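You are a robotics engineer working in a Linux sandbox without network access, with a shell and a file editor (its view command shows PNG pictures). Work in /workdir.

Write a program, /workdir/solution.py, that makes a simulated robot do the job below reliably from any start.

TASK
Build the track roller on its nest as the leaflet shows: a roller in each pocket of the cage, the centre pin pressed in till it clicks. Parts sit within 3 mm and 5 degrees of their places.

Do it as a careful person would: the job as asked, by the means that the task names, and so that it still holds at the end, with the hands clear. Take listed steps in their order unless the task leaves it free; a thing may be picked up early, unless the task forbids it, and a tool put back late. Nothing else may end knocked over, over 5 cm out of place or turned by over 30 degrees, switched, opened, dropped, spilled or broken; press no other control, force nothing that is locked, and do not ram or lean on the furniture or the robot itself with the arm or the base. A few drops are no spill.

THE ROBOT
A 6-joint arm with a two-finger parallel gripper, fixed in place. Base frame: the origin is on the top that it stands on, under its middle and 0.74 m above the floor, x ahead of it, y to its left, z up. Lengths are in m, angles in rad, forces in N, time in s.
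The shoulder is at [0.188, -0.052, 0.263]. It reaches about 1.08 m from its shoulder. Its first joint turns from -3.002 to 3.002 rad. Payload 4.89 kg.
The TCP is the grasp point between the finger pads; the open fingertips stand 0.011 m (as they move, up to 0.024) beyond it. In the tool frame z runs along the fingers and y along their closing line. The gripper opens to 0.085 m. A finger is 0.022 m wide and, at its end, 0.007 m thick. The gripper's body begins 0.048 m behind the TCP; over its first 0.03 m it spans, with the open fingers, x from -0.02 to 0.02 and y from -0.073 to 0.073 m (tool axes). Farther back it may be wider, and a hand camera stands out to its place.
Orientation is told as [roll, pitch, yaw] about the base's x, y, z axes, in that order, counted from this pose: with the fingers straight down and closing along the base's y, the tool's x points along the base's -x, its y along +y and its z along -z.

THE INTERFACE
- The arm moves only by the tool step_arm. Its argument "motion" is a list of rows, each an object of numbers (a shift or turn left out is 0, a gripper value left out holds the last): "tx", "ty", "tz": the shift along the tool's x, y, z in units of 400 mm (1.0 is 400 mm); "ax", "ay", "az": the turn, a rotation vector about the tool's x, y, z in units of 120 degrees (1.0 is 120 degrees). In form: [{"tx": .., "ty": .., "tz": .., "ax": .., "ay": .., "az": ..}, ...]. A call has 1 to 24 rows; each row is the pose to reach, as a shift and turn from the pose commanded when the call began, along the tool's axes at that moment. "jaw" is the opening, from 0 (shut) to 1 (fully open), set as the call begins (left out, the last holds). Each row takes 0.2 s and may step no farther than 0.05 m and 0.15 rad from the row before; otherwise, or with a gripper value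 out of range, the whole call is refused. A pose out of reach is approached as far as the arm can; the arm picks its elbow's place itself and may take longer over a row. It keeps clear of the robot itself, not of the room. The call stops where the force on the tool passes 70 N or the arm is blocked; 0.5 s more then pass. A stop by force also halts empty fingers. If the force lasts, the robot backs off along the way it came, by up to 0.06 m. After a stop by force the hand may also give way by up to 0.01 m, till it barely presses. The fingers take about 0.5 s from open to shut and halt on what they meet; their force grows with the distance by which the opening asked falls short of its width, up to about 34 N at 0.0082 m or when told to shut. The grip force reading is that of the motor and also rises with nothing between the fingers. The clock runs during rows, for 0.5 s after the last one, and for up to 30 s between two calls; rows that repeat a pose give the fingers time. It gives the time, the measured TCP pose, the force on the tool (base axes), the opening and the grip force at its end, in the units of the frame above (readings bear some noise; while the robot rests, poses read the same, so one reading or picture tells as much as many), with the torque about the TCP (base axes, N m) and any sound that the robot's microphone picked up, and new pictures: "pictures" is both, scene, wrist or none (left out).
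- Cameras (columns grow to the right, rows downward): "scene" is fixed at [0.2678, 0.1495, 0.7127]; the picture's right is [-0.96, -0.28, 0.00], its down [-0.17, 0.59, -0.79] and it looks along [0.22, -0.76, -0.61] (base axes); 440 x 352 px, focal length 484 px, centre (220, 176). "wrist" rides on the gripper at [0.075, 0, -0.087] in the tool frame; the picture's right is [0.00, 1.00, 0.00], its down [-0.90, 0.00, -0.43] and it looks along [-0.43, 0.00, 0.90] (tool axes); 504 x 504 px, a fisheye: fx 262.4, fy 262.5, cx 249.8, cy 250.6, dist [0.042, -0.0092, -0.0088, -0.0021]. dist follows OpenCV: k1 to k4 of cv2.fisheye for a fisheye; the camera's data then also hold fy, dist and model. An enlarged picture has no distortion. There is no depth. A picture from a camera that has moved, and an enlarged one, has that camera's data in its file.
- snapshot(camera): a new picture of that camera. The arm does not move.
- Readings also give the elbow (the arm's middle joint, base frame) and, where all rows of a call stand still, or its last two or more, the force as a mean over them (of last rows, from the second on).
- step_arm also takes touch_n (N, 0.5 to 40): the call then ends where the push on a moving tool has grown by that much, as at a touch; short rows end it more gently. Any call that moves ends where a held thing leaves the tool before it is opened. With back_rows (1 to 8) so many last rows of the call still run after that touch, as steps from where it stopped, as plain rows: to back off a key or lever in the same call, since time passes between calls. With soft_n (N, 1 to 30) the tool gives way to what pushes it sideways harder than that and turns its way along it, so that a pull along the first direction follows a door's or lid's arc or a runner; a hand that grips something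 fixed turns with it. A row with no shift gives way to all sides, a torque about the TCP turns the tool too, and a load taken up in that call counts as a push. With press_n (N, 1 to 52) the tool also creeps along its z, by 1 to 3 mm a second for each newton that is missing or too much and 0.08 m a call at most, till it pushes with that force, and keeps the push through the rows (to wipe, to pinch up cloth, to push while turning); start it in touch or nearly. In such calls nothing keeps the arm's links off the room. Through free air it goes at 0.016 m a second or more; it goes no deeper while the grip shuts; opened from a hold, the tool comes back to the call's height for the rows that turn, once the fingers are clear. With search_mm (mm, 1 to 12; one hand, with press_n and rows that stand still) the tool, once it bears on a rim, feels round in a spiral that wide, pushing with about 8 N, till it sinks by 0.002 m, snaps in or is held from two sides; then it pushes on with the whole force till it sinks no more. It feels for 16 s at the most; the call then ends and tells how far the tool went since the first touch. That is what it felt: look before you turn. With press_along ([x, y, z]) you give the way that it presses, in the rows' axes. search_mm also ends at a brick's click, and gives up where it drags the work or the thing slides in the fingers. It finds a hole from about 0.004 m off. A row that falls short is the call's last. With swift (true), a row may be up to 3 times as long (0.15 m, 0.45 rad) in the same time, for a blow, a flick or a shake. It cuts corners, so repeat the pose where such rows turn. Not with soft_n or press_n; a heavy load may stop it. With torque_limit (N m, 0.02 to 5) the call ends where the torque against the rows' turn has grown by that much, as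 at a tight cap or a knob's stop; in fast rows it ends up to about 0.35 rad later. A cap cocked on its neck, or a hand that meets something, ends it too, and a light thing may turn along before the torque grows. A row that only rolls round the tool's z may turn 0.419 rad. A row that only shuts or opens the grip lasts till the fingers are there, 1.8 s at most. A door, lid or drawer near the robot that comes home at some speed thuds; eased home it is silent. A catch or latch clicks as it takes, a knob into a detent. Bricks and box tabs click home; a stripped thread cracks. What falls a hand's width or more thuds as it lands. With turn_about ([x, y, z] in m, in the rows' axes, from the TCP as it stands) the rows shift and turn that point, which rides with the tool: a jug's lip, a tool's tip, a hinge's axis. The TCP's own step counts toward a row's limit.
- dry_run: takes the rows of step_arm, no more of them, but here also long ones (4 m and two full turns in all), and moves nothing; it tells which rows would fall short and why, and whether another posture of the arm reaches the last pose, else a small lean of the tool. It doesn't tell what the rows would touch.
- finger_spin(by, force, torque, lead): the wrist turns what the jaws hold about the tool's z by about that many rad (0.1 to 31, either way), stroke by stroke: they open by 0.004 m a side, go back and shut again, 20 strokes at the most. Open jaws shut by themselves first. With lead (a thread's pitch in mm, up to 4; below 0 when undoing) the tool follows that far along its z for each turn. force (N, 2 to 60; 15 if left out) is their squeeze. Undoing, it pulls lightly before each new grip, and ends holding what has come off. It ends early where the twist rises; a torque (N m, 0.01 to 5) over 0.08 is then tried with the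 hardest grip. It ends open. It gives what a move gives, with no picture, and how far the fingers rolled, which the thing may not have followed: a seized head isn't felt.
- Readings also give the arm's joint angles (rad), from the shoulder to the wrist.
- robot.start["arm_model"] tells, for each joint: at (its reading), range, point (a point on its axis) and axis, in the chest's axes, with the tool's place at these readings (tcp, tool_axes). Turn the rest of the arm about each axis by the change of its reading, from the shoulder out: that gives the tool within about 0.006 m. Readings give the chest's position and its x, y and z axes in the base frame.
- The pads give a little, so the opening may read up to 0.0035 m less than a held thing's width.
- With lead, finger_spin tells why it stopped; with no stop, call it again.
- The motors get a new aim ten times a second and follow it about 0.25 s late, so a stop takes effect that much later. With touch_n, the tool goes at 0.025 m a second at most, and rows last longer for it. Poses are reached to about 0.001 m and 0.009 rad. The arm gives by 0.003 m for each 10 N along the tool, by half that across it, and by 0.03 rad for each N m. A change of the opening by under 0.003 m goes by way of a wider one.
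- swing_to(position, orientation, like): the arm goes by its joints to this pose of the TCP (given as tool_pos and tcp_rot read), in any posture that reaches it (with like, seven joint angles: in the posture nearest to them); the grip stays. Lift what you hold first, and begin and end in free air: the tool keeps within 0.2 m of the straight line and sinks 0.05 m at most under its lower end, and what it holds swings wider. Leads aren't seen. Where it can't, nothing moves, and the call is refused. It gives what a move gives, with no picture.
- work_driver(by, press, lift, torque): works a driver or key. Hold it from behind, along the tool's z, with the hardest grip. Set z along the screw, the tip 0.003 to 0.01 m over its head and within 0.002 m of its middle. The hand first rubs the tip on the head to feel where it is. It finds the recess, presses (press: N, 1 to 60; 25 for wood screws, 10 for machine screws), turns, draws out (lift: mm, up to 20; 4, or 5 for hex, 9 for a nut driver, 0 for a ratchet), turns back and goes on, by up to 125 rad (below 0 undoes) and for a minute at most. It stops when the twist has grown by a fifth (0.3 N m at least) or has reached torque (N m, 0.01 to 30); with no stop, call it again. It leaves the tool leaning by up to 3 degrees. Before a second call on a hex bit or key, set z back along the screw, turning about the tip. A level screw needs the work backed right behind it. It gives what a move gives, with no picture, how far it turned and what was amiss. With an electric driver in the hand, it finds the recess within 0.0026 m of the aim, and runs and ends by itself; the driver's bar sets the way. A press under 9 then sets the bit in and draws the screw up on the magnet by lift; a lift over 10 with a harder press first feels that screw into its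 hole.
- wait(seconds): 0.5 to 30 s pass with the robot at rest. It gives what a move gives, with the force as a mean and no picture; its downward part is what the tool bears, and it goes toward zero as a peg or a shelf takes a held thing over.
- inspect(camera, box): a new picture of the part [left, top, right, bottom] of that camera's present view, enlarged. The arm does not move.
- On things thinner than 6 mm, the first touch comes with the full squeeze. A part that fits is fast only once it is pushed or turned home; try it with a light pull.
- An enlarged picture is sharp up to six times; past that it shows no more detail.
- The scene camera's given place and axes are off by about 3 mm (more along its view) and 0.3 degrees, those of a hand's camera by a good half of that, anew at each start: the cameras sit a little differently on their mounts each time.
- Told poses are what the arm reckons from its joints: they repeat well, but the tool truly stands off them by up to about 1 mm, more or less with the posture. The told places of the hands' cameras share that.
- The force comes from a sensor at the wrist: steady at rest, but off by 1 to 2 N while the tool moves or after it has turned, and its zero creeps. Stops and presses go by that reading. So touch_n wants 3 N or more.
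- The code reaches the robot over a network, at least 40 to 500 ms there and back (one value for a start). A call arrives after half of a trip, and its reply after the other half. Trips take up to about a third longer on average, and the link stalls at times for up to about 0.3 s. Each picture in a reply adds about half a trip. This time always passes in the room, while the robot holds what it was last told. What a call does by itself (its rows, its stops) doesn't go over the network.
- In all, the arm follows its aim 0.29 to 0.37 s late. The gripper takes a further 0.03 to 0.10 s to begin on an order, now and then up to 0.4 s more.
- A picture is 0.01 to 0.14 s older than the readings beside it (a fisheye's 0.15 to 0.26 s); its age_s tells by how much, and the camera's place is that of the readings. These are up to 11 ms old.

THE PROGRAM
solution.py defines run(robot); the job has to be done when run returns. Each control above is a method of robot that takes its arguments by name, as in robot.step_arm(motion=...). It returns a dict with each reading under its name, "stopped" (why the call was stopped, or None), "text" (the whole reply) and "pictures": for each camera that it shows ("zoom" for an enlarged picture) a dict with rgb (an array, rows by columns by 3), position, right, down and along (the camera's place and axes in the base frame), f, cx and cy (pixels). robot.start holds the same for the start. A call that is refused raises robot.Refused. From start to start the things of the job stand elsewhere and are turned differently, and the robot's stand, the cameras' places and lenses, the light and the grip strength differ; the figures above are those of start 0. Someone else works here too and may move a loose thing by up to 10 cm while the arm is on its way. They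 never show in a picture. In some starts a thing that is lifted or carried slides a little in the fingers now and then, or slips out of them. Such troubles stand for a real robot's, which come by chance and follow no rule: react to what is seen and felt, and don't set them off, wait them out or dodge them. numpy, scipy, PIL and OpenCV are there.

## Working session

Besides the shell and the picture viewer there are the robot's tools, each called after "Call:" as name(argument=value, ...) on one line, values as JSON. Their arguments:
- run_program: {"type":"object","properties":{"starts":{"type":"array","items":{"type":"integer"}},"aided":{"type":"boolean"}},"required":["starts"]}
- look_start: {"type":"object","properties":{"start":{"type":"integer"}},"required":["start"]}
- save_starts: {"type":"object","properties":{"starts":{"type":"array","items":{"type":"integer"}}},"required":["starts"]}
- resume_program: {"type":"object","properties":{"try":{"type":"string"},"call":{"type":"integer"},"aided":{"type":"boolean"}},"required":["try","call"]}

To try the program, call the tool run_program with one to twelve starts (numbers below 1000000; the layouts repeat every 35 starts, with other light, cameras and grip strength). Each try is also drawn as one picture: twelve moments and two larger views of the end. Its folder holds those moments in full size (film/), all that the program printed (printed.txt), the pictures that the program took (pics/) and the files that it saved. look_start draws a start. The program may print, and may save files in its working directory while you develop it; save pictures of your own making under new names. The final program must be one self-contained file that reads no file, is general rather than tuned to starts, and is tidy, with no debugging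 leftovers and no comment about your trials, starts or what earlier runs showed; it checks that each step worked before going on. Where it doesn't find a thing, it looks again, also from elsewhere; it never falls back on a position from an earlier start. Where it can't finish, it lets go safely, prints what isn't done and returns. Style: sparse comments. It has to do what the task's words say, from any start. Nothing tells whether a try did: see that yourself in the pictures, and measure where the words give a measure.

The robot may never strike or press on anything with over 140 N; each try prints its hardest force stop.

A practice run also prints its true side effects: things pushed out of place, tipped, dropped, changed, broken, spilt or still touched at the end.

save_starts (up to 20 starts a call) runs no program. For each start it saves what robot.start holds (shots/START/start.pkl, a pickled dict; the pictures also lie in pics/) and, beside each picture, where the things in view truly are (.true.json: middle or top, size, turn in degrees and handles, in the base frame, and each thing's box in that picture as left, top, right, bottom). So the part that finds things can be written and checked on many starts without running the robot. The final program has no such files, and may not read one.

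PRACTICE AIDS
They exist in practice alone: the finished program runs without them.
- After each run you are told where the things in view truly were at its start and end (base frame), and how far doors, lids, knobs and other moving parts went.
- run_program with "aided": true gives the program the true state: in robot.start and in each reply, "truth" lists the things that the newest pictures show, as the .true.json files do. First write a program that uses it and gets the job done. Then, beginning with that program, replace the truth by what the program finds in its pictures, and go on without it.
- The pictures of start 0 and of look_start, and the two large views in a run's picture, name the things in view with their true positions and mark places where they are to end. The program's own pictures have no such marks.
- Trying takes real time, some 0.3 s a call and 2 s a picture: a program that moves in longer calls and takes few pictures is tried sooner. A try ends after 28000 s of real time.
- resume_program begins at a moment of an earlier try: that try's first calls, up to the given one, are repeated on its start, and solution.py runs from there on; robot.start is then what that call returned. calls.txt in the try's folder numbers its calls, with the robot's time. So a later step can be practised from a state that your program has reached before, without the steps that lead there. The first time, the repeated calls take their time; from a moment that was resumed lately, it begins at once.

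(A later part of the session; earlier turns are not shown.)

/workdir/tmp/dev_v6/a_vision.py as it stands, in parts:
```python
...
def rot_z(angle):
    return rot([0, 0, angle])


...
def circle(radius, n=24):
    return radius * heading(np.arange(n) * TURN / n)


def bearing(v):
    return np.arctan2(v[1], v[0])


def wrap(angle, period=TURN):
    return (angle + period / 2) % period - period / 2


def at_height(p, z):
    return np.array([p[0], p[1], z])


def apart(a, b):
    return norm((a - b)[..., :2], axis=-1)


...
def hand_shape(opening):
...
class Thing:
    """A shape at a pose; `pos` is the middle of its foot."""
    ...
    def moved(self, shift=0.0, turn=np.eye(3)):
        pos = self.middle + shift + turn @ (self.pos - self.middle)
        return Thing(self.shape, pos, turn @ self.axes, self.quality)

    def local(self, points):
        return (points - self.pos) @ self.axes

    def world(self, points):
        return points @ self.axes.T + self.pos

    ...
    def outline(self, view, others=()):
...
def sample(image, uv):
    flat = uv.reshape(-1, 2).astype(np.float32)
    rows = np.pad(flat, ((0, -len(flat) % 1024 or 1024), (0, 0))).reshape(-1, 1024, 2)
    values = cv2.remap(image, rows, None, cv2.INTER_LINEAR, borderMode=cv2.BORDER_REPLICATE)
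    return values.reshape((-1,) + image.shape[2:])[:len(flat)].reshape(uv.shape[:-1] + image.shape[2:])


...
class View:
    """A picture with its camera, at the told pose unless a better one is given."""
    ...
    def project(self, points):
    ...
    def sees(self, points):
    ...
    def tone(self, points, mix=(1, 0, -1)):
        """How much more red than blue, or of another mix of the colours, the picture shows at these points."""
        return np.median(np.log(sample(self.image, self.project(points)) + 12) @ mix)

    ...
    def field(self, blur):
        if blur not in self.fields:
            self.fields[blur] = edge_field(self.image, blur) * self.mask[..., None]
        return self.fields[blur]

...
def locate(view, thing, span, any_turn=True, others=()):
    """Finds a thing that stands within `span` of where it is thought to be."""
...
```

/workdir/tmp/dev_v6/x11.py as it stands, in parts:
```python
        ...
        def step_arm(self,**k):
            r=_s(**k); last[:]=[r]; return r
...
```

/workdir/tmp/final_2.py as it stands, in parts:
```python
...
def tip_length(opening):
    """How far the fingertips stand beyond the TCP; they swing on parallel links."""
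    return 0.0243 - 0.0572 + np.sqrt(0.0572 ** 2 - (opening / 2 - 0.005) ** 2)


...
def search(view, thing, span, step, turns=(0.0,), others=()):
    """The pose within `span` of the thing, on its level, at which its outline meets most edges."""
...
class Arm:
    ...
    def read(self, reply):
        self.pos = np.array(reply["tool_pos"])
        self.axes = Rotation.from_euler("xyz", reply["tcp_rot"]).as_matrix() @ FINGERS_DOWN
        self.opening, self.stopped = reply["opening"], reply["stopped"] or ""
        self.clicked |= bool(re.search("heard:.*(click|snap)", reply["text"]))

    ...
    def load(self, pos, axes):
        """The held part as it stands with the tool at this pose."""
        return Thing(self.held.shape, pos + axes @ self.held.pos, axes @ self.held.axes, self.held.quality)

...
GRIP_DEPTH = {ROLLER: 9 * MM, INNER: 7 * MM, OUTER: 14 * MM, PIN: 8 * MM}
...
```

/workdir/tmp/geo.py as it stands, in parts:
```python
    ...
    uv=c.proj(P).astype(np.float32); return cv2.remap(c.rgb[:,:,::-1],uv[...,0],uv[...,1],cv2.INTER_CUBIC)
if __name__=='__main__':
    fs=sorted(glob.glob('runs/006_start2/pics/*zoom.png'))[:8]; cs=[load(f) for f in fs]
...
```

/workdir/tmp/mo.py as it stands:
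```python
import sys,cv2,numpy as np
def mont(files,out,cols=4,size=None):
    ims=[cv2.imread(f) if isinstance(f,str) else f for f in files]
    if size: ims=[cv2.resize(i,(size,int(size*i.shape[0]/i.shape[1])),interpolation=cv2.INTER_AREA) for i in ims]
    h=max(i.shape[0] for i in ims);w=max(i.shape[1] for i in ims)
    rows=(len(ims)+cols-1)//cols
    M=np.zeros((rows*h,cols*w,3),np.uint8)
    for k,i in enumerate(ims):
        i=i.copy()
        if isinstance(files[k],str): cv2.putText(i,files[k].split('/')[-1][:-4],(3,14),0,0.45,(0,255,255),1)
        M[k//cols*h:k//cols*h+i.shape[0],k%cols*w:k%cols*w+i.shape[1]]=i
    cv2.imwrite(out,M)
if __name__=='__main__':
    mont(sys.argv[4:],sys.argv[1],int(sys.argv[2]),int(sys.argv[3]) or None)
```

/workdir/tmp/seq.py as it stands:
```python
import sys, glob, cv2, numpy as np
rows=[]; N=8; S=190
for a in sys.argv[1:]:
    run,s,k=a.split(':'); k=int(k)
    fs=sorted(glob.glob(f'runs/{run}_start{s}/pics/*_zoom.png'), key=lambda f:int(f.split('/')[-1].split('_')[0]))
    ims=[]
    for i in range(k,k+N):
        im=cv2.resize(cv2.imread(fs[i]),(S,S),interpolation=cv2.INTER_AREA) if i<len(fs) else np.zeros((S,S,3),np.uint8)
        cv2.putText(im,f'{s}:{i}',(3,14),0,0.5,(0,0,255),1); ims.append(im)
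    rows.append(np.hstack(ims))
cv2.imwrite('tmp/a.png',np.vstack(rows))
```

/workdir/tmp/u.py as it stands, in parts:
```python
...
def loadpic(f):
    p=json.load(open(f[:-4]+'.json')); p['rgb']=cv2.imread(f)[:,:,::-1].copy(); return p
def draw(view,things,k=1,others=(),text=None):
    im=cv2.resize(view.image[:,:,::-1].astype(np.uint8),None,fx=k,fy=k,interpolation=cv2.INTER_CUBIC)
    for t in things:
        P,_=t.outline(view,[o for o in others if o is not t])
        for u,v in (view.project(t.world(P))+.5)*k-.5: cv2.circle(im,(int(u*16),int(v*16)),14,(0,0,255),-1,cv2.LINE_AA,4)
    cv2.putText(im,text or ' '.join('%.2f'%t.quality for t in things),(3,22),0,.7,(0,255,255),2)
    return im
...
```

```bash
cd /workdir && grep -B2 -A2 "passed its limit" runs/0{13,14,15,16,19,20,27,28,31}_*/notes.txt | sed 's/(the readings.*measured one//' | cut -c1-200; cat > solution.py <<'EOF'
import numpy as np
def run(robot):
    home = np.array(robot.start["tool_pos"]); print(home, robot.start["opening"])
    state = {"z": home[2]}
    def jaw(w, n=2):
        r = robot.step_arm(motion=[{"tz": 0}] * n, jaw=w / 0.085)
        if r["stopped"]: state["z"] = r["tool_pos"][2]
        return r
    def to(dz):
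        robot.step_arm(motion=[{"tz": -(home[2] + dz + 0.004 - state["z"]) / 0.4}] * 2 + [{"tz": -(home[2] + dz - state["z"]) / 0.4}] * 3)
        state["z"] = home[2] + dz
    def tell(r):
        return "%s o%.1f z%.1f F%.0f" % ("STOP" if r["stopped"] else "ok", r["opening"] * 1e3, r["tool_pos"][2] * 1e3, r["wrist_force"][2])
    for name, dz, steps in (("plain", 0, [42.8]), ("up1.5", 0.0015, [42.8]), ("up3", 0.003, [42.8]), ("hard", 0, [0]), ("hard up3", 0.003, [0]),
                            ("gentle", 0, [50.4, 47, 43.6, 0]), ("gentle2", 0, [47.3, 42.8, 0]), ("plain", 0, [42.8])):
        out = []
        for k in range(4):
            if name != "plain" or k: to(dz)
            out.append(" > ".join(tell(jaw(w * 1e-3)) for w in steps))
            jaw(0.0568)
        print(name, " | ".join(out))
EOF
```

```text
runs/016_start26/notes.txt-168 p21 insert False [-0.171 0.040 0.042]
runs/016_start26/notes.txt-174 p23 confirm stepped side plate [-0.235 -0.134 0.182] 0.8181 0.0000
runs/016_start26/notes.txt:183 p24 STOP stopped in row 1: the force on the tool passed its limit at 70 N  [0.415 -0.553 0.025] 0.0464
runs/016_start26/notes.txt-183 p25 took roller cage 0.0464 [-0.035 -0.201 -0.025] 0.8146
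runs/016_start26/notes.txt-189 p26 grip [1.152 0.370 0.005] -0.0174 0.3885
--
runs/019_start39/notes.txt-134 p15 rearrange roller [0.843 -0.526 0.009] 0.0000 0.9141 0.1600
runs/019_start39/notes.txt-154 p15 put down True 0.1610 True [-0.525 -0.141 0.092]
runs/019_start39/notes.txt:169 p16 STOP stopped in row 1: the force on the tool passed its limit at 70 N  [0.404 -0.348 0.024] 0.0000
runs/019_start39/notes.txt-175 p16 MISHAP the fingers missed the stepped side plate
runs/019_start39/notes.txt-188 p19 took stepped side plate 0.0568 [0.015 -0.085 0.010] 0.7808
```

Call:
resume_program(try="033_start116", call=93)

```text
start 116: the program ran to its end; ended at 349 s after 114 calls; force stops 1, the hardest at 70 N; side effects: none; picture: runs/035_start116/film.png
truly, at the start (base frame, m): stepped side plate middle [0.584, -0.573, 0.005], turned -42.0 degrees; roller cage middle [0.362, -0.361, 0.005], turned -77.0 degrees; inner ring middle [0.346, -0.643, 0.01], turned -135.0 degrees; outer ring middle [0.26, -0.527, 0.011], turned -6.0 degrees; flat side plate middle [0.441, -0.424, 0.004], turned -83.0 degrees; bearing roller middle [0.52, -0.538, 0.009], turned 81.0 degrees; bearing roller middle [0.564, -0.501, 0.009], turned -166.0 degrees; bearing roller middle [0.515, -0.405, 0.009], turned 179.0 degrees; bearing roller middle [0.479, -0.499, 0.009], turned 161.0 degrees; bearing roller middle [0.6, -0.476, 0.009], turned -105.0 degrees; bearing roller middle [0.409, -0.533, 0.009], turned -95.0 degrees; bearing roller middle [0.567, -0.82, 0.009], turned 107.0 degrees; bearing roller middle [0.528, -0.437, 0.009], turned -132.0 degrees; centre pin middle [0.642, -0.751, 0.022], turned -169.0 degrees; leaflet middle [0.259, -0.802,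 0.133], turned 145.0 degrees
truly, at the end (base frame, m): stepped side plate middle [0.466, -0.595, 0.029], turned 58.0 degrees; roller cage middle [0.361, -0.36, 0.005], turned -77.0 degrees; inner ring middle [0.346, -0.643, 0.01], turned -135.0 degrees; outer ring middle [0.26, -0.527, 0.011], turned -6.0 degrees; flat side plate middle [0.441, -0.424, 0.004], turned -83.0 degrees; bearing roller middle [0.52, -0.538, 0.009], turned 81.0 degrees; bearing roller middle [0.564, -0.501, 0.009], turned -166.0 degrees; bearing roller middle [0.515, -0.405, 0.009], turned 179.0 degrees; bearing roller middle [0.479, -0.499, 0.009], turned 161.0 degrees; bearing roller middle [0.6, -0.476, 0.009], turned -105.0 degrees; bearing roller middle [0.409, -0.533, 0.009], turned -95.0 degrees; bearing roller middle [0.476, -0.776, 0.009], turned 138.0 degrees; bearing roller middle [0.528, -0.437, 0.009], turned -132.0 degrees; centre pin middle [0.456, -0.733, 0.022], turned -169.0 degrees; leaflet middle [0.259, -0.802, 0.133], turned 145.0 degrees
[ 0.3634 -0.3595  0.0228] 0.0573
plain STOP o46.5 z23.9 F-1 | ok o46.5 z23.7 F4 | ok o46.5 z23.7 F3 | ok o46.5 z23.8 F3
up1.5 ok o46.5 z24.3 F-1 | ok o46.5 z24.5 F-0 | ok o46.5 z24.3 F-0 | ok o46.5 z24.4 F-0
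up3 ok o46.5 z26.1 F0 | ok o46.5 z25.8 F0 | ok o46.5 z25.9 F-0 | ok o46.5 z25.9 F-0
hard ok o46.5 z23.9 F3 | ok o46.5 z23.8 F3 | ok o46.5 z23.8 F3 | ok o46.5 z24.0 F3
hard up3 ok o46.5 z25.8 F-0 | ok o46.5 z25.6 F-0 | ok o46.5 z26.4 F3 | ok o46.5 z25.8 F-0
gentle ok o50.5 z22.7 F-0 > ok o48.0 z22.8 F0 > ok o46.5 z23.9 F3 > ok o46.5 z24.0 F3 | ok o50.8 z22.3 F-0 > ok o47.1 z23.1 F2 > ok o46.5 z23.7 F3 > ok o46.5 z23.8 F3 | ok o50.8 z22.4 F-0 > ok o47.7 z23.0 F1 > ok o46.5 z23.6 F2 > ok o46.5 z23.8 F4 | ok o50.8 z22.7 F-0 > ok o47.1 z23.3 F2 > ok o46.5 z23.8 F3 > ok o46.5 z23.8 F3
gentle2 ok o48.0 z23.3 F1 > ok o46.5 z23.6 F3 > ok o46.5 z23.7 F3 | ok o47.7 z23.2 F0 > ok o46.5 z23.7 F3 > ok o46.5 z23.9 F4 | ok o48.4 z22.6 F0 > ok o46.5 z23.6 F3 > ok o46.5 z23.6 F3 | ok o48.0 z22.6 F0 > ok o46.5 z23.7 F3 > ok o46.5 z23.7 F3
plain ok o46.5 z23.8 F3 | ok o46.5 z23.7 F3 | ok o46.5 z23.7 F2 | ok o46.5 z23.6 F4
```

```bash
cd /workdir && cp tmp/final_2.py solution.py && python3 - <<'EOF'
import glob, pickle, re, numpy as np, collections
import solution as S
R=collections.defaultdict(list)
for d in sorted(glob.glob('runs/019_*')+glob.glob('runs/028_*')+glob.glob('runs/031_*')):
    try: LOG,ex=pickle.load(open(d+'/log.pkl','rb'))
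    except Exception: continue
    notes=open(d+'/notes.txt').read()
    level=float(re.search(r'rise (\S+)',notes).group(1))
    for m in re.finditer(r'p(\d+) took ([a-z ]+) (0\.\d+)',notes):
        L=LOG[int(m.group(1))]; sh=next(s for s in S.PARTS if s.name==m.group(2))
        depth=S.GRIP_DEPTH.get(sh,0.009)
        z=level+max(sh.height-depth,S.TIP_GAP)+S.tip_length(2*sh.radius)
        R[sh.name].append((np.hypot(L['pos'][0]-0.188,L['pos'][1]+0.052),(L['pos'][2]-z)*1e3,float(m.group(3))*1e3, L['pos'][2]*1e3, level*1e3))
for k,v in R.items():
    v=np.array(v); print(k,len(v),'rise pct',np.percentile(v[:,1],[0,10,50,90,100]).round(2),'open',np.percentile(v[:,2],[0,50,100]).round(1),'z',np.percentile(v[:,3],[0,10,50,90,100]).round(1), 'level', np.percentile(v[:,4],[0,50,100]).round(1))
v=np.array(sorted(R['roller cage'])); print(v.round(2)[::2])
EOF
cat tmp/u.py | head -60
```

```text
stepped side plate 41 rise pct [-0.55 -0.25  0.15  0.55  0.85] open [55.9 56.7 56.9] z [20.3 20.8 21.3 21.6 21.9] level [-0.8 -0.1  0.3]
roller cage 46 rise pct [-0.57  0.83  1.03  1.23  1.53] open [46.2 46.5 48.8] z [22.5 23.3 23.6 24.1 24.5] level [-0.8 -0.2  0.3]
roller 297 rise pct [-1.3 -0.5  0.   3.7  5.4] open [ 9.5  9.9 10.1] z [31.6 32.4 33.1 36.5 38.8] level [-0.8 -0.2  0.3]
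inner ring 44 rise pct [-1.25 -0.52  0.05  0.55  0.95] open [28.8 29.2 29.7] z [35.  35.2 36.3 37.1 37.6] level [-0.8 -0.2  0.3]
outer ring 40 rise pct [-1.45 -0.66 -0.05  0.86  1.35] open [59.5 59.9 60.1] z [24.6 25.7 26.3 27.2 27.8] level [-0.8 -0.2  0.3]
flat side plate 44 rise pct [-1.35 -0.55  0.2   0.82  1.55] open [56.  56.8 57. ] z [19.3 20.4 21.2 22.2 22.4] level [-0.8 -0.2  0.3]
centre pin 51 rise pct [-2.41 -0.61  0.29  0.59  1.39] open [24.4 24.8 25. ] z [56.6 58.2 59.  59.6 60.5] level [-0.8 -0.3  0.3]
[[ 0.27  1.13 46.5  24.    0.  ]
 [ 0.36  1.23 46.5  23.3  -0.8 ]
 [ 0.38  1.03 46.5  23.9   0.  ]
 [ 0.43  1.03 46.4  23.9   0.  ]
 [ 0.48  0.93 46.4  23.8   0.  ]
 [ 0.49  1.03 46.7  23.8  -0.1 ]
 [ 0.53  1.13 46.5  23.6  -0.4 ]
 [ 0.55  1.03 46.5  23.6  -0.3 ]
 [ 0.56  0.93 46.8  23.4  -0.4 ]
 [ 0.6   1.03 46.5  23.5  -0.4 ]
 [ 0.61  1.13 46.8  23.8  -0.2 ]
 [ 0.64  0.93 46.4  23.6  -0.2 ]
 [ 0.64  1.43 46.5  24.5   0.2 ]
 [ 0.65  1.03 46.5  23.1  -0.8 ]
 [ 0.66  0.83 46.3  23.4  -0.3 ]
 [ 0.68  0.93 46.5  23.8   0.  ]
 [ 0.69  1.23 46.4  24.1   0.  ]
 [ 0.72  0.73 46.7  23.3  -0.3 ]
 [ 0.74  1.43 46.4  24.3   0.  ]
 [ 0.75  0.73 46.2  23.9   0.3 ]
 [ 0.75  1.53 46.4  24.   -0.4 ]
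 [ 0.76  1.13 46.5  23.4  -0.6 ]
 [ 0.77  0.83 46.4  23.2  -0.5 ]]
import sys,json,glob,pickle,time; sys.path[:0]=['dev','tmp']
exec(''.join(open(f).read() for f in sorted(glob.glob('dev/[a-d]_*.py'))))
from mo import mont
np.set_printoptions(precision=4,suppress=True,linewidth=200)
def loadpic(f):
    p=json.load(open(f[:-4]+'.json')); p['rgb']=cv2.imread(f)[:,:,::-1].copy(); return p
def draw(view,things,k=1,others=(),text=None):
    im=cv2.resize(view.image[:,:,::-1].astype(np.uint8),None,fx=k,fy=k,interpolation=cv2.INTER_CUBIC)
    for t in things:
        P,_=t.outline(view,[o for o in others if o is not t])
        for u,v in (view.project(t.world(P))+.5)*k-.5: cv2.circle(im,(int(u*16),int(v*16)),14,(0,0,255),-1,cv2.LINE_AA,4)
    cv2.putText(im,text or ' '.join('%.2f'%t.quality for t in things),(3,22),0,.7,(0,255,255),2)
    return im
def truth(i):
    T={}
    for j in (i%35,i%35+35,i%35+70):
      for c in('scene','wrist'):
        try:
          for t in json.load(open(f'shots/{j}/pics/000_{c}.true.json'))['things']:
            if 'centre' in t and 'size' in t and not any(norm(np.subtract(k[1],t['centre']))<.004 for k in T): T[(t['name'],tuple(t['centre']))]=t
        except FileNotFoundError: pass
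    return list(T.values())
SH={'bearing roller':ROLLER,'centre pin':PIN,'flat side plate':FLAT,'inner ring':INNER,'outer ring':OUTER,'roller cage':CAGE,'stepped side plate':STEPPED}
def loadlog(d):
    L,ex=pickle.load(open(d+'/log.pkl','rb')); V=[]
    for l in L:
        p=dict(l['pic']); p['rgb']=cv2.imdecode(p['rgb'],1)
        v=View(p,l.get('pose'),Thing(hand_shape(l['opening']),l['pos'],l['axes'])); v.tag=l['tag']; v.l=l; V.append(v)
    n=Thing(NEST,*ex['nest']); v=next((v for v in V if 'measure_nest' in v.tag),V[0]); a=n.pos+.06*heading(np.arange(60)*TURN/60); ex['warm']=v.tone(a[~n.hides(a,v.pos,2*MM)])
    return V,ex
def note(*a): print(*[np.round(x,3) if isinstance(x,(float,np.ndarray)) else x for x in a])
ALL={s.name:s for s in PARTS+[RACK,BLOCK]}
def bench(ex,v=None):
    b=Job.__new__(Job); b.nest=Thing(NEST,*ex['nest']); b.leaflet=Thing(LEAFLET,*ex['leaflet']); b.level=b.nest.pos[2]
    b.loose,b.built,b.phantoms,b.checked,b.misses=[],[],[],[],[]; b.bench_tone=ex.get('warm',0)
    if v is not None and v.l.get('map'): b.built,b.loose=([Thing(ALL[n],p,a,.7) for n,p,a in l] for l in v.l['map'])
    return b
def witharm(b,s,v):
    a=Arm.__new__(Arm); st=pickle.load(open(f'shots/{s}/start.pkl','rb')); a.model=Kinematics(st); a.held=None
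    a.pos=a.aim=v.l['pos']; a.axes=a.aim_axes=v.l['axes']; a.opening=v.l['opening']
    a.camera,a.camera_axes=(v.l['pose'][0]-a.pos)@a.axes,a.axes.T@v.l['pose'][1]; b.arm=a
    feet=b.leaflet.world(np.array([[-0.15,0,0],[0.15,0,0]])); b.ground=Delaunay(np.vstack([feet]+[t.surface[::20] for t in b.things()])[:,:2]); return b
```

```bash
cd /workdir && python3 tmp/seq.py 033:112:8 033:112:16; python3 - <<'EOF'
import glob,json
fs=sorted(glob.glob('/workdir/runs/033_start112/pics/*_zoom.json'))
T=[l.split()[1] for l in open('/workdir/runs/033_start112/calls.txt') if 'inspect' in l]
for k in range(8,20): print(k,T[k],json.load(open(fs[k]))['position'])
import cv2
for s in (112,116,111): 
    d=glob.glob(f'/workdir/runs/03[23]_start{s}')[0]
    print(cv2.imread(sorted(glob.glob(d+'/film/*'))[0]).shape,[ (f[-14:],cv2.imread(f).shape) for f in sorted(glob.glob(d+'/pics/*scene.png'))])
EOF
```

```text
8 49.4 [0.4378, 0.2623, 0.3141]
9 53.0 [0.4373, 0.0618, 0.314]
10 56.6 [0.6972, 0.0611, 0.3137]
11 60.5 [0.9388, 0.06, 0.3136]
12 64.8 [0.8154, 0.3543, 0.1615]
13 68.2 [0.7417, 0.3908, 0.1621]
14 73.6 [1.0596, 0.0787, 0.1758]
15 96.1 [1.0551, 0.0722, 0.2394]
16 99.0 [1.0605, 0.0718, 0.1738]
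17 131.1 [0.9377, 0.0674, 0.1612]
18 139.9 [0.9126, 0.1361, 0.1084]
19 148.8 [0.628, 0.1169, 0.1442]
(400, 640, 3) [('/000_scene.png', (352, 440, 3)), ('/001_scene.png', (352, 440, 3)), ('/007_scene.png', (352, 440, 3))]
(400, 640, 3) [('/000_scene.png', (352, 440, 3)), ('/001_scene.png', (352, 440, 3)), ('/007_scene.png', (352, 440, 3))]
(400, 640, 3) [('/000_scene.png', (352, 440, 3)), ('/001_scene.png', (352, 440, 3)), ('/007_scene.png', (352, 440, 3))]
```

View /workdir/tmp/a.png

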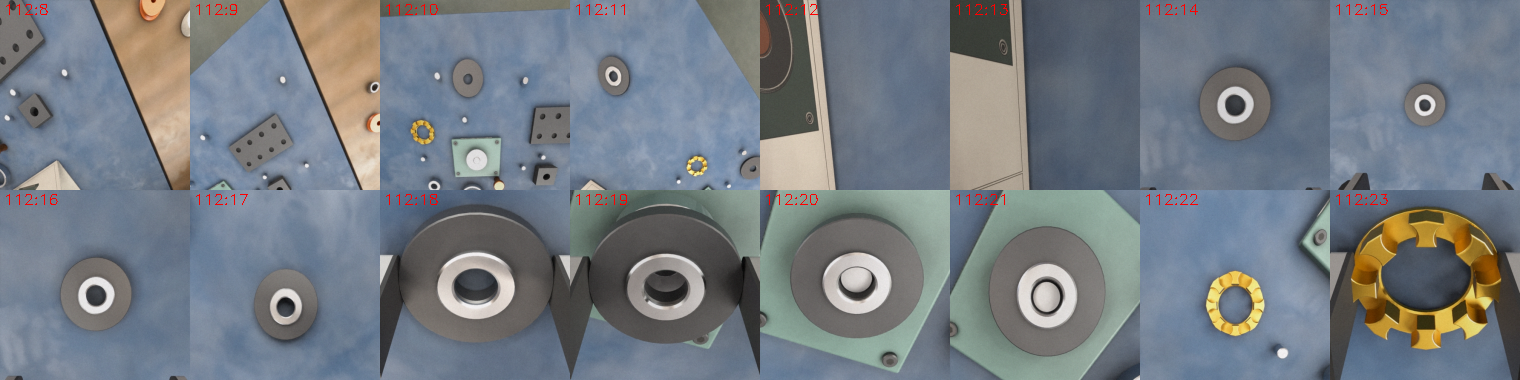

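```bash
cd /workdir && ls runs/033_start112/pics | head -14; cat runs/033_start112/pics/00[5-6]_wrist.json; cat > tmp/lf.py <<'EOF'
exec(open('tmp/u.py').read())
def views_of(d):
    fs=sorted(glob.glob(d+'/pics/0[01]*_*.png'))
    sc=[f for f in fs if 'scene' in f][-1]; k=fs.index(sc); wr=fs[k-1]; zo=fs[k-2]
    assert 'wrist' in wr and 'zoom' in zo,(wr,zo)
    w=View(loadpic(wr)); cam=np.array([[0,1,0],[-.9,0,-.43],[-.43,0,.9]]).T; u,_,v=np.linalg.svd(cam); cam=u@v
    axes=w.axes@cam.T; pos=w.pos-axes@[.075,0,-.087]; w.hand=Thing(hand_shape(.085),pos,axes)
    z=View(loadpic(zo),hand=w.hand)
    ray=z.axes@np.r_[(z.size/2-z.centre)/z.focal,1]; hint=z.pos+ray*(0.01-z.pos[2])/ray[2]
    return w,View(loadpic(sc)),locate(z,Thing(NEST,at_height(hint,0)),0.035)
def old(views,nest0):
    found=[]
    for nest in (nest0, nest0.moved(turn=rot_z(np.pi))):
        guess = Thing(LEAFLET, nest.world(np.array([0, 0.2, 0])), nest.axes)
        for view in views:
            leaflet = search(view, guess, 0.16, 0.008, np.arange(-0.44, 0.45, 0.04))
            leaflet = search(view, leaflet, 0.012, 0.003, np.arange(-0.03, 0.031, 0.01))
            found.append(([search(v, leaflet, 0.008, 0.004).quality for v in views], leaflet, nest))
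    return found
if __name__=='__main__':
    w,s,n=views_of('runs/033_start112'); F=old([w,s],n)
    for q,l,nn in F: print(np.round(q,2),l.pos,np.degrees(l.yaw),[len(l.outline(v)[0]) for v in (w,s)])
    l=max(F,key=lambda f:sum(f[0]))[1]
    a=draw(w,[l]); b=cv2.resize(draw(s,[l]),(630,504)); cv2.imwrite('tmp/a.png',np.hstack([a,b]))
    for d in glob.glob('runs/0[12]*_start7')+glob.glob('runs/0*_start42'):
        try: ex=pickle.load(open(d+'/log.pkl','rb'))[1]; print(d,ex['leaflet'][0],np.degrees(bearing(ex['leaflet'][1][:,0])))
        except Exception as e: print(d,e)
EOF
python3 tmp/lf.py
```

```text
000_scene.json
000_scene.png
000_wrist.json
000_wrist.png
001_scene.json
001_scene.png
004_zoom.json
004_zoom.png
005_wrist.json
005_wrist.png
007_scene.json
007_scene.png
009_zoom.json
009_zoom.png
{"position": [0.5646, 0.1099, 0.4179], "right": [-0.2089, 0.9779, -0.0021], "down": [0.8828, 0.1895, 0.43], "along": [0.4209, 0.088, -0.9029], "f": 262.4, "cx": 249.8, "cy": 250.6, "fy": 262.5, "dist": [0.042, -0.0092, -0.0088, -0.0021], "model": "fisheye", "age_s": 0.17}[0.91 0.56] [0.7725 0.2883 0.    ] 0.41661289770023535 [94, 178]
[0.9  0.56] [0.7775 0.2903 0.    ] 0.4166128977002341 [93, 178]
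[0.58 0.92] [ 0.8034 -0.0957  0.    ] -179.58338710229978 [66, 178]
[0.48 0.96] [ 0.6244 -0.0987  0.    ] 179.84365510256941 [91, 178]
runs/022_start7 [0.7777 0.2889 0.    ] 0.7016503420123212
runs/013_start7 [0.7779 0.2888 0.    ] 0.6850989993543285
runs/027_start7 [0.7777 0.2889 0.    ] 0.698641395051488
runs/019_start42 [0.7727 0.2895 0.    ] 0.16390092944938547
```

View /workdir/tmp/a.png

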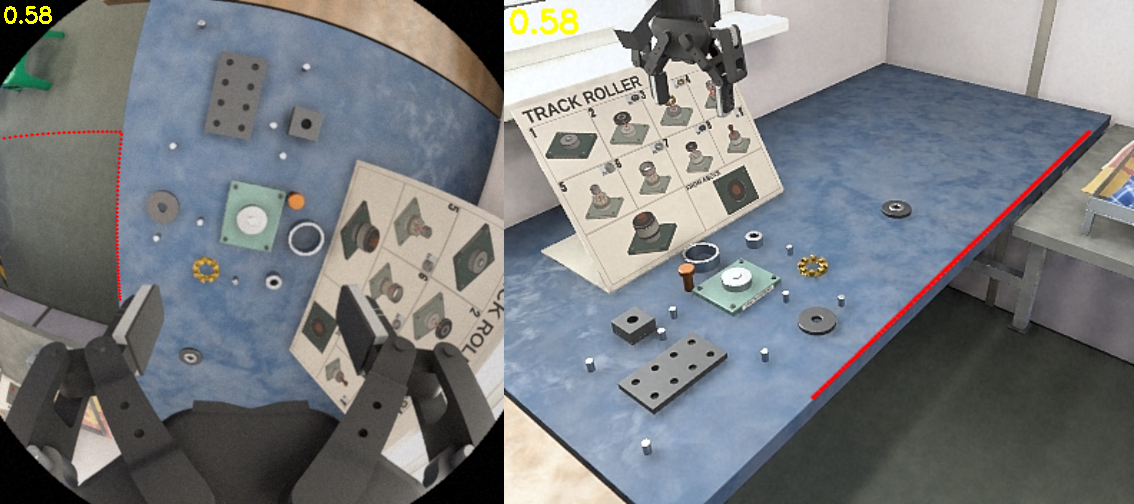

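```bash
cd /workdir && cat > tmp/lf2.py <<'EOF'
import sys; sys.argv=sys.argv
__name__='x'
exec(open('tmp/lf.py').read())
ds=sorted(d for d in glob.glob('runs/0*_start*') if int(d[5:8]) in (12,13,14,15,16,19,20,27,28,31,32,33))[int(sys.argv[1])::2]
out={}
for d in ds:
    try: w,s,n=views_of(d)
    except Exception as e: print(d,'skip',str(e)[:50]); continue
    F=old([w,s],n)
    out[d]=((n.pos,n.axes,n.quality),[(q,l.pos,l.axes) for q,l,_ in F])
pickle.dump(out,open(f'tmp/lf_{sys.argv[1]}.pkl','wb'))
EOF
export OMP_NUM_THREADS=1 OPENBLAS_NUM_THREADS=1; time (python3 tmp/lf2.py 0 & python3 tmp/lf2.py 1; wait)
cat > tmp/lf3.py <<'EOF'
__name__='x'
exec(open('tmp/lf.py').read())
R={**pickle.load(open('tmp/lf_0.pkl','rb')),**pickle.load(open('tmp/lf_1.pkl','rb'))}
face=np.array([[x,0.152*h,0.265*h] for x in np.linspace(-.19,.19,24) for h in np.linspace(.04,.96,16)])
rows=[]
for d,(n,F) in sorted(R.items()):
    w,s,_=views_of(d); nest=Thing(NEST,n[0],n[1]); ring=nest.pos+circle(.085,60)
    ft=[]
    for side in (F[:2],F[2:]):
        q,p,a=max(side,key=lambda f:sum(f[0])); l=Thing(LEAFLET,p,a); P=l.world(face); Pw=P[w.sees(P)]
        ft.append([sum(q),q[0],q[1],len(Pw),w.tone(Pw,RED)-w.tone(ring,RED) if len(Pw) else -9, norm(sample(w.field(1.0),w.project(Pw)),axis=1).mean() if len(Pw) else 0, *np.abs(nest.local(l.pos)[:2]), abs(wrap(l.yaw-nest.yaw,np.pi))])
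    ft.sort(key=lambda f:-f[4]); rows.append(ft[0]+ft[1])
    if ft[0][0]-ft[1][0]<0.15 or n[2]<.45: print(d,round(n[2],2),np.round(ft[0][:6],2),np.round(ft[1][:6],2))
rows=np.array(rows); print(len(rows))
for p in (0,5,50,95,100): print(p,np.percentile(rows,p,0).round(2))
EOF
python3 tmp/lf3.py
```

```text
runs/033_start112 0.74 [  1.47   0.91   0.56 214.     0.52   0.36] [  1.5    0.58   0.92 236.    -0.1    0.12]
104
0 [  0.98   0.56   0.07 190.     0.1    0.29   0.     0.1    0.     0.63   0.41   0.06 179.    -0.4    0.04   0.01   0.23   0.  ]
5 [  1.39   0.86   0.53 200.15   0.28   0.31   0.01   0.15   0.01   0.7    0.46   0.15 199.9   -0.35   0.07   0.02   0.24   0.  ]
50 [  1.7    0.94   0.77 233.5    0.56   0.36   0.04   0.18   0.08   0.9    0.59   0.32 243.    -0.08   0.11   0.07   0.24   0.01]
95 [  1.85   0.98   0.92 277.     0.97   0.4    0.09   0.2    0.21   1.17   0.71   0.55 260.     0.2    0.18   0.14   0.24   0.01]
100 [  1.89   0.98   0.93 295.     1.07   0.42   0.1    0.21   0.22   1.5    0.74   0.92 275.     0.31   0.19   0.16   0.24   0.02]
real	1m21.011s
user	2m28.638s
sys	0m10.825s
```

```bash
cd /workdir && cat > tmp/lf4.py <<'EOF'
__name__='x'
exec(open('tmp/lf.py').read())
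import collections
R={**pickle.load(open('tmp/lf_0.pkl','rb')),**pickle.load(open('tmp/lf_1.pkl','rb'))}
face=np.array([[x,0.152*h,0.265*h] for x in np.linspace(-.19,.19,24) for h in np.linspace(.04,.96,16)])
B=collections.defaultdict(list); ims=[]
for d,(n,F) in sorted(R.items()):
    w,s,_=views_of(d)
    def dens(f):
        P=Thing(LEAFLET,f[1],f[2]).world(face); P=P[w.sees(P)]; return norm(sample(w.field(1.0),w.project(P)),axis=1).mean()
    f=max(F,key=lambda f:sum(f[0])+4*dens(f)); l=Thing(LEAFLET,f[1],f[2])
    B[int(d.split('start')[1])%35].append((d,l,f[0]))
    if f[0][0]<.85 or f[0][1]<.5:
        print(d,np.round(f[0],2),l.pos,round(np.degrees(l.yaw))); ims.append(np.hstack([cv2.resize(draw(w,[l],text=d[5:]),(300,300)),cv2.resize(draw(s,[l],text=' '),(375,300))]))
for k,v in sorted(B.items()):
    m=np.median([l.pos for _,l,_ in v],0); e=max(apart(l.pos,m) for _,l,_ in v)
    if e>0.008: print('layout',k,[(d[5:],l.pos[:2].round(3)) for d,l,_ in v])
ims=ims[:8]
if len(ims)%2: ims.append(ims[0]*0)
cv2.imwrite('tmp/a.png',np.vstack([np.hstack(ims[i:i+2]) for i in range(0,len(ims),2)]))
EOF
python3 tmp/lf4.py
```

```text
runs/012_start25 [0.83 0.72] [ 0.7792 -0.3795  0.    ] -45
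runs/012_start9 [0.81 0.71] [ 0.7091 -0.163   0.    ] -41
runs/013_start3 [0.92 0.26] [ 0.7497 -0.1566  0.    ] -41
runs/013_start6 [0.7  0.53] [ 0.7011 -0.1031  0.    ] -31
runs/014_start12 [0.75 0.81] [ 0.79   -0.3933  0.    ] -43
runs/014_start13 [0.74 0.82] [ 0.7804 -0.3534  0.    ] -42
runs/015_start22 [0.83 0.75] [ 0.2538 -0.7154  0.    ] 133
runs/015_start31 [0.95 0.45] [0.6817 0.2923 0.    ] -10
runs/019_start37 [0.87 0.47] [ 0.7134 -0.2389  0.    ] -47
runs/019_start41 [0.95 0.39] [ 0.6985 -0.0878  0.    ] -34
runs/020_start14 [0.8  0.82] [ 0.8225 -0.3122  0.    ] -39
runs/028_start50 [0.92 0.07] [ 0.7387 -0.1662  0.    ] -51
runs/031_start60 [0.81 0.78] [ 0.7884 -0.3666  0.    ] -46
runs/033_start119 [0.91 0.26] [ 0.8118 -0.3021  0.    ] -38
runs/033_start120 [0.83 0.78] [ 0.7391 -0.1677  0.    ] -51
layout 1 [('013_start1', array([ 0.741, -0.287])), ('019_start36', array([ 0.747, -0.274])), ('032_start106', array([ 0.754, -0.278]))]
layout 6 [('013_start6', array([ 0.701, -0.103])), ('019_start41', array([ 0.699, -0.088])), ('032_start111', array([ 0.7 , -0.09]))]
layout 12 [('014_start12', array([ 0.79 , -0.393])), ('020_start12', array([ 0.774, -0.391])), ('028_start47', array([ 0.777, -0.386])), ('033_start117', array([ 0.78 , -0.384]))]
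layout 13 [('014_start13', array([ 0.78 , -0.353])), ('028_start48', array([ 0.783, -0.339])), ('033_start118', array([ 0.782, -0.341]))]
layout 14 [('014_start14', array([ 0.815, -0.305])), ('020_start14', array([ 0.822, -0.312])), ('028_start49', array([ 0.821, -0.298])), ('033_start119', array([ 0.812, -0.302]))]
layout 18 [('014_start18', array([ 0.737, -0.382])), ('028_start53', array([ 0.737, -0.383])), ('033_start123', array([ 0.747, -0.386]))]
layout 32 [('015_start32', array([ 0.712, -0.341])), ('016_start32', array([ 0.712, -0.341])), ('032_start102', array([ 0.711, -0.349]))]
```

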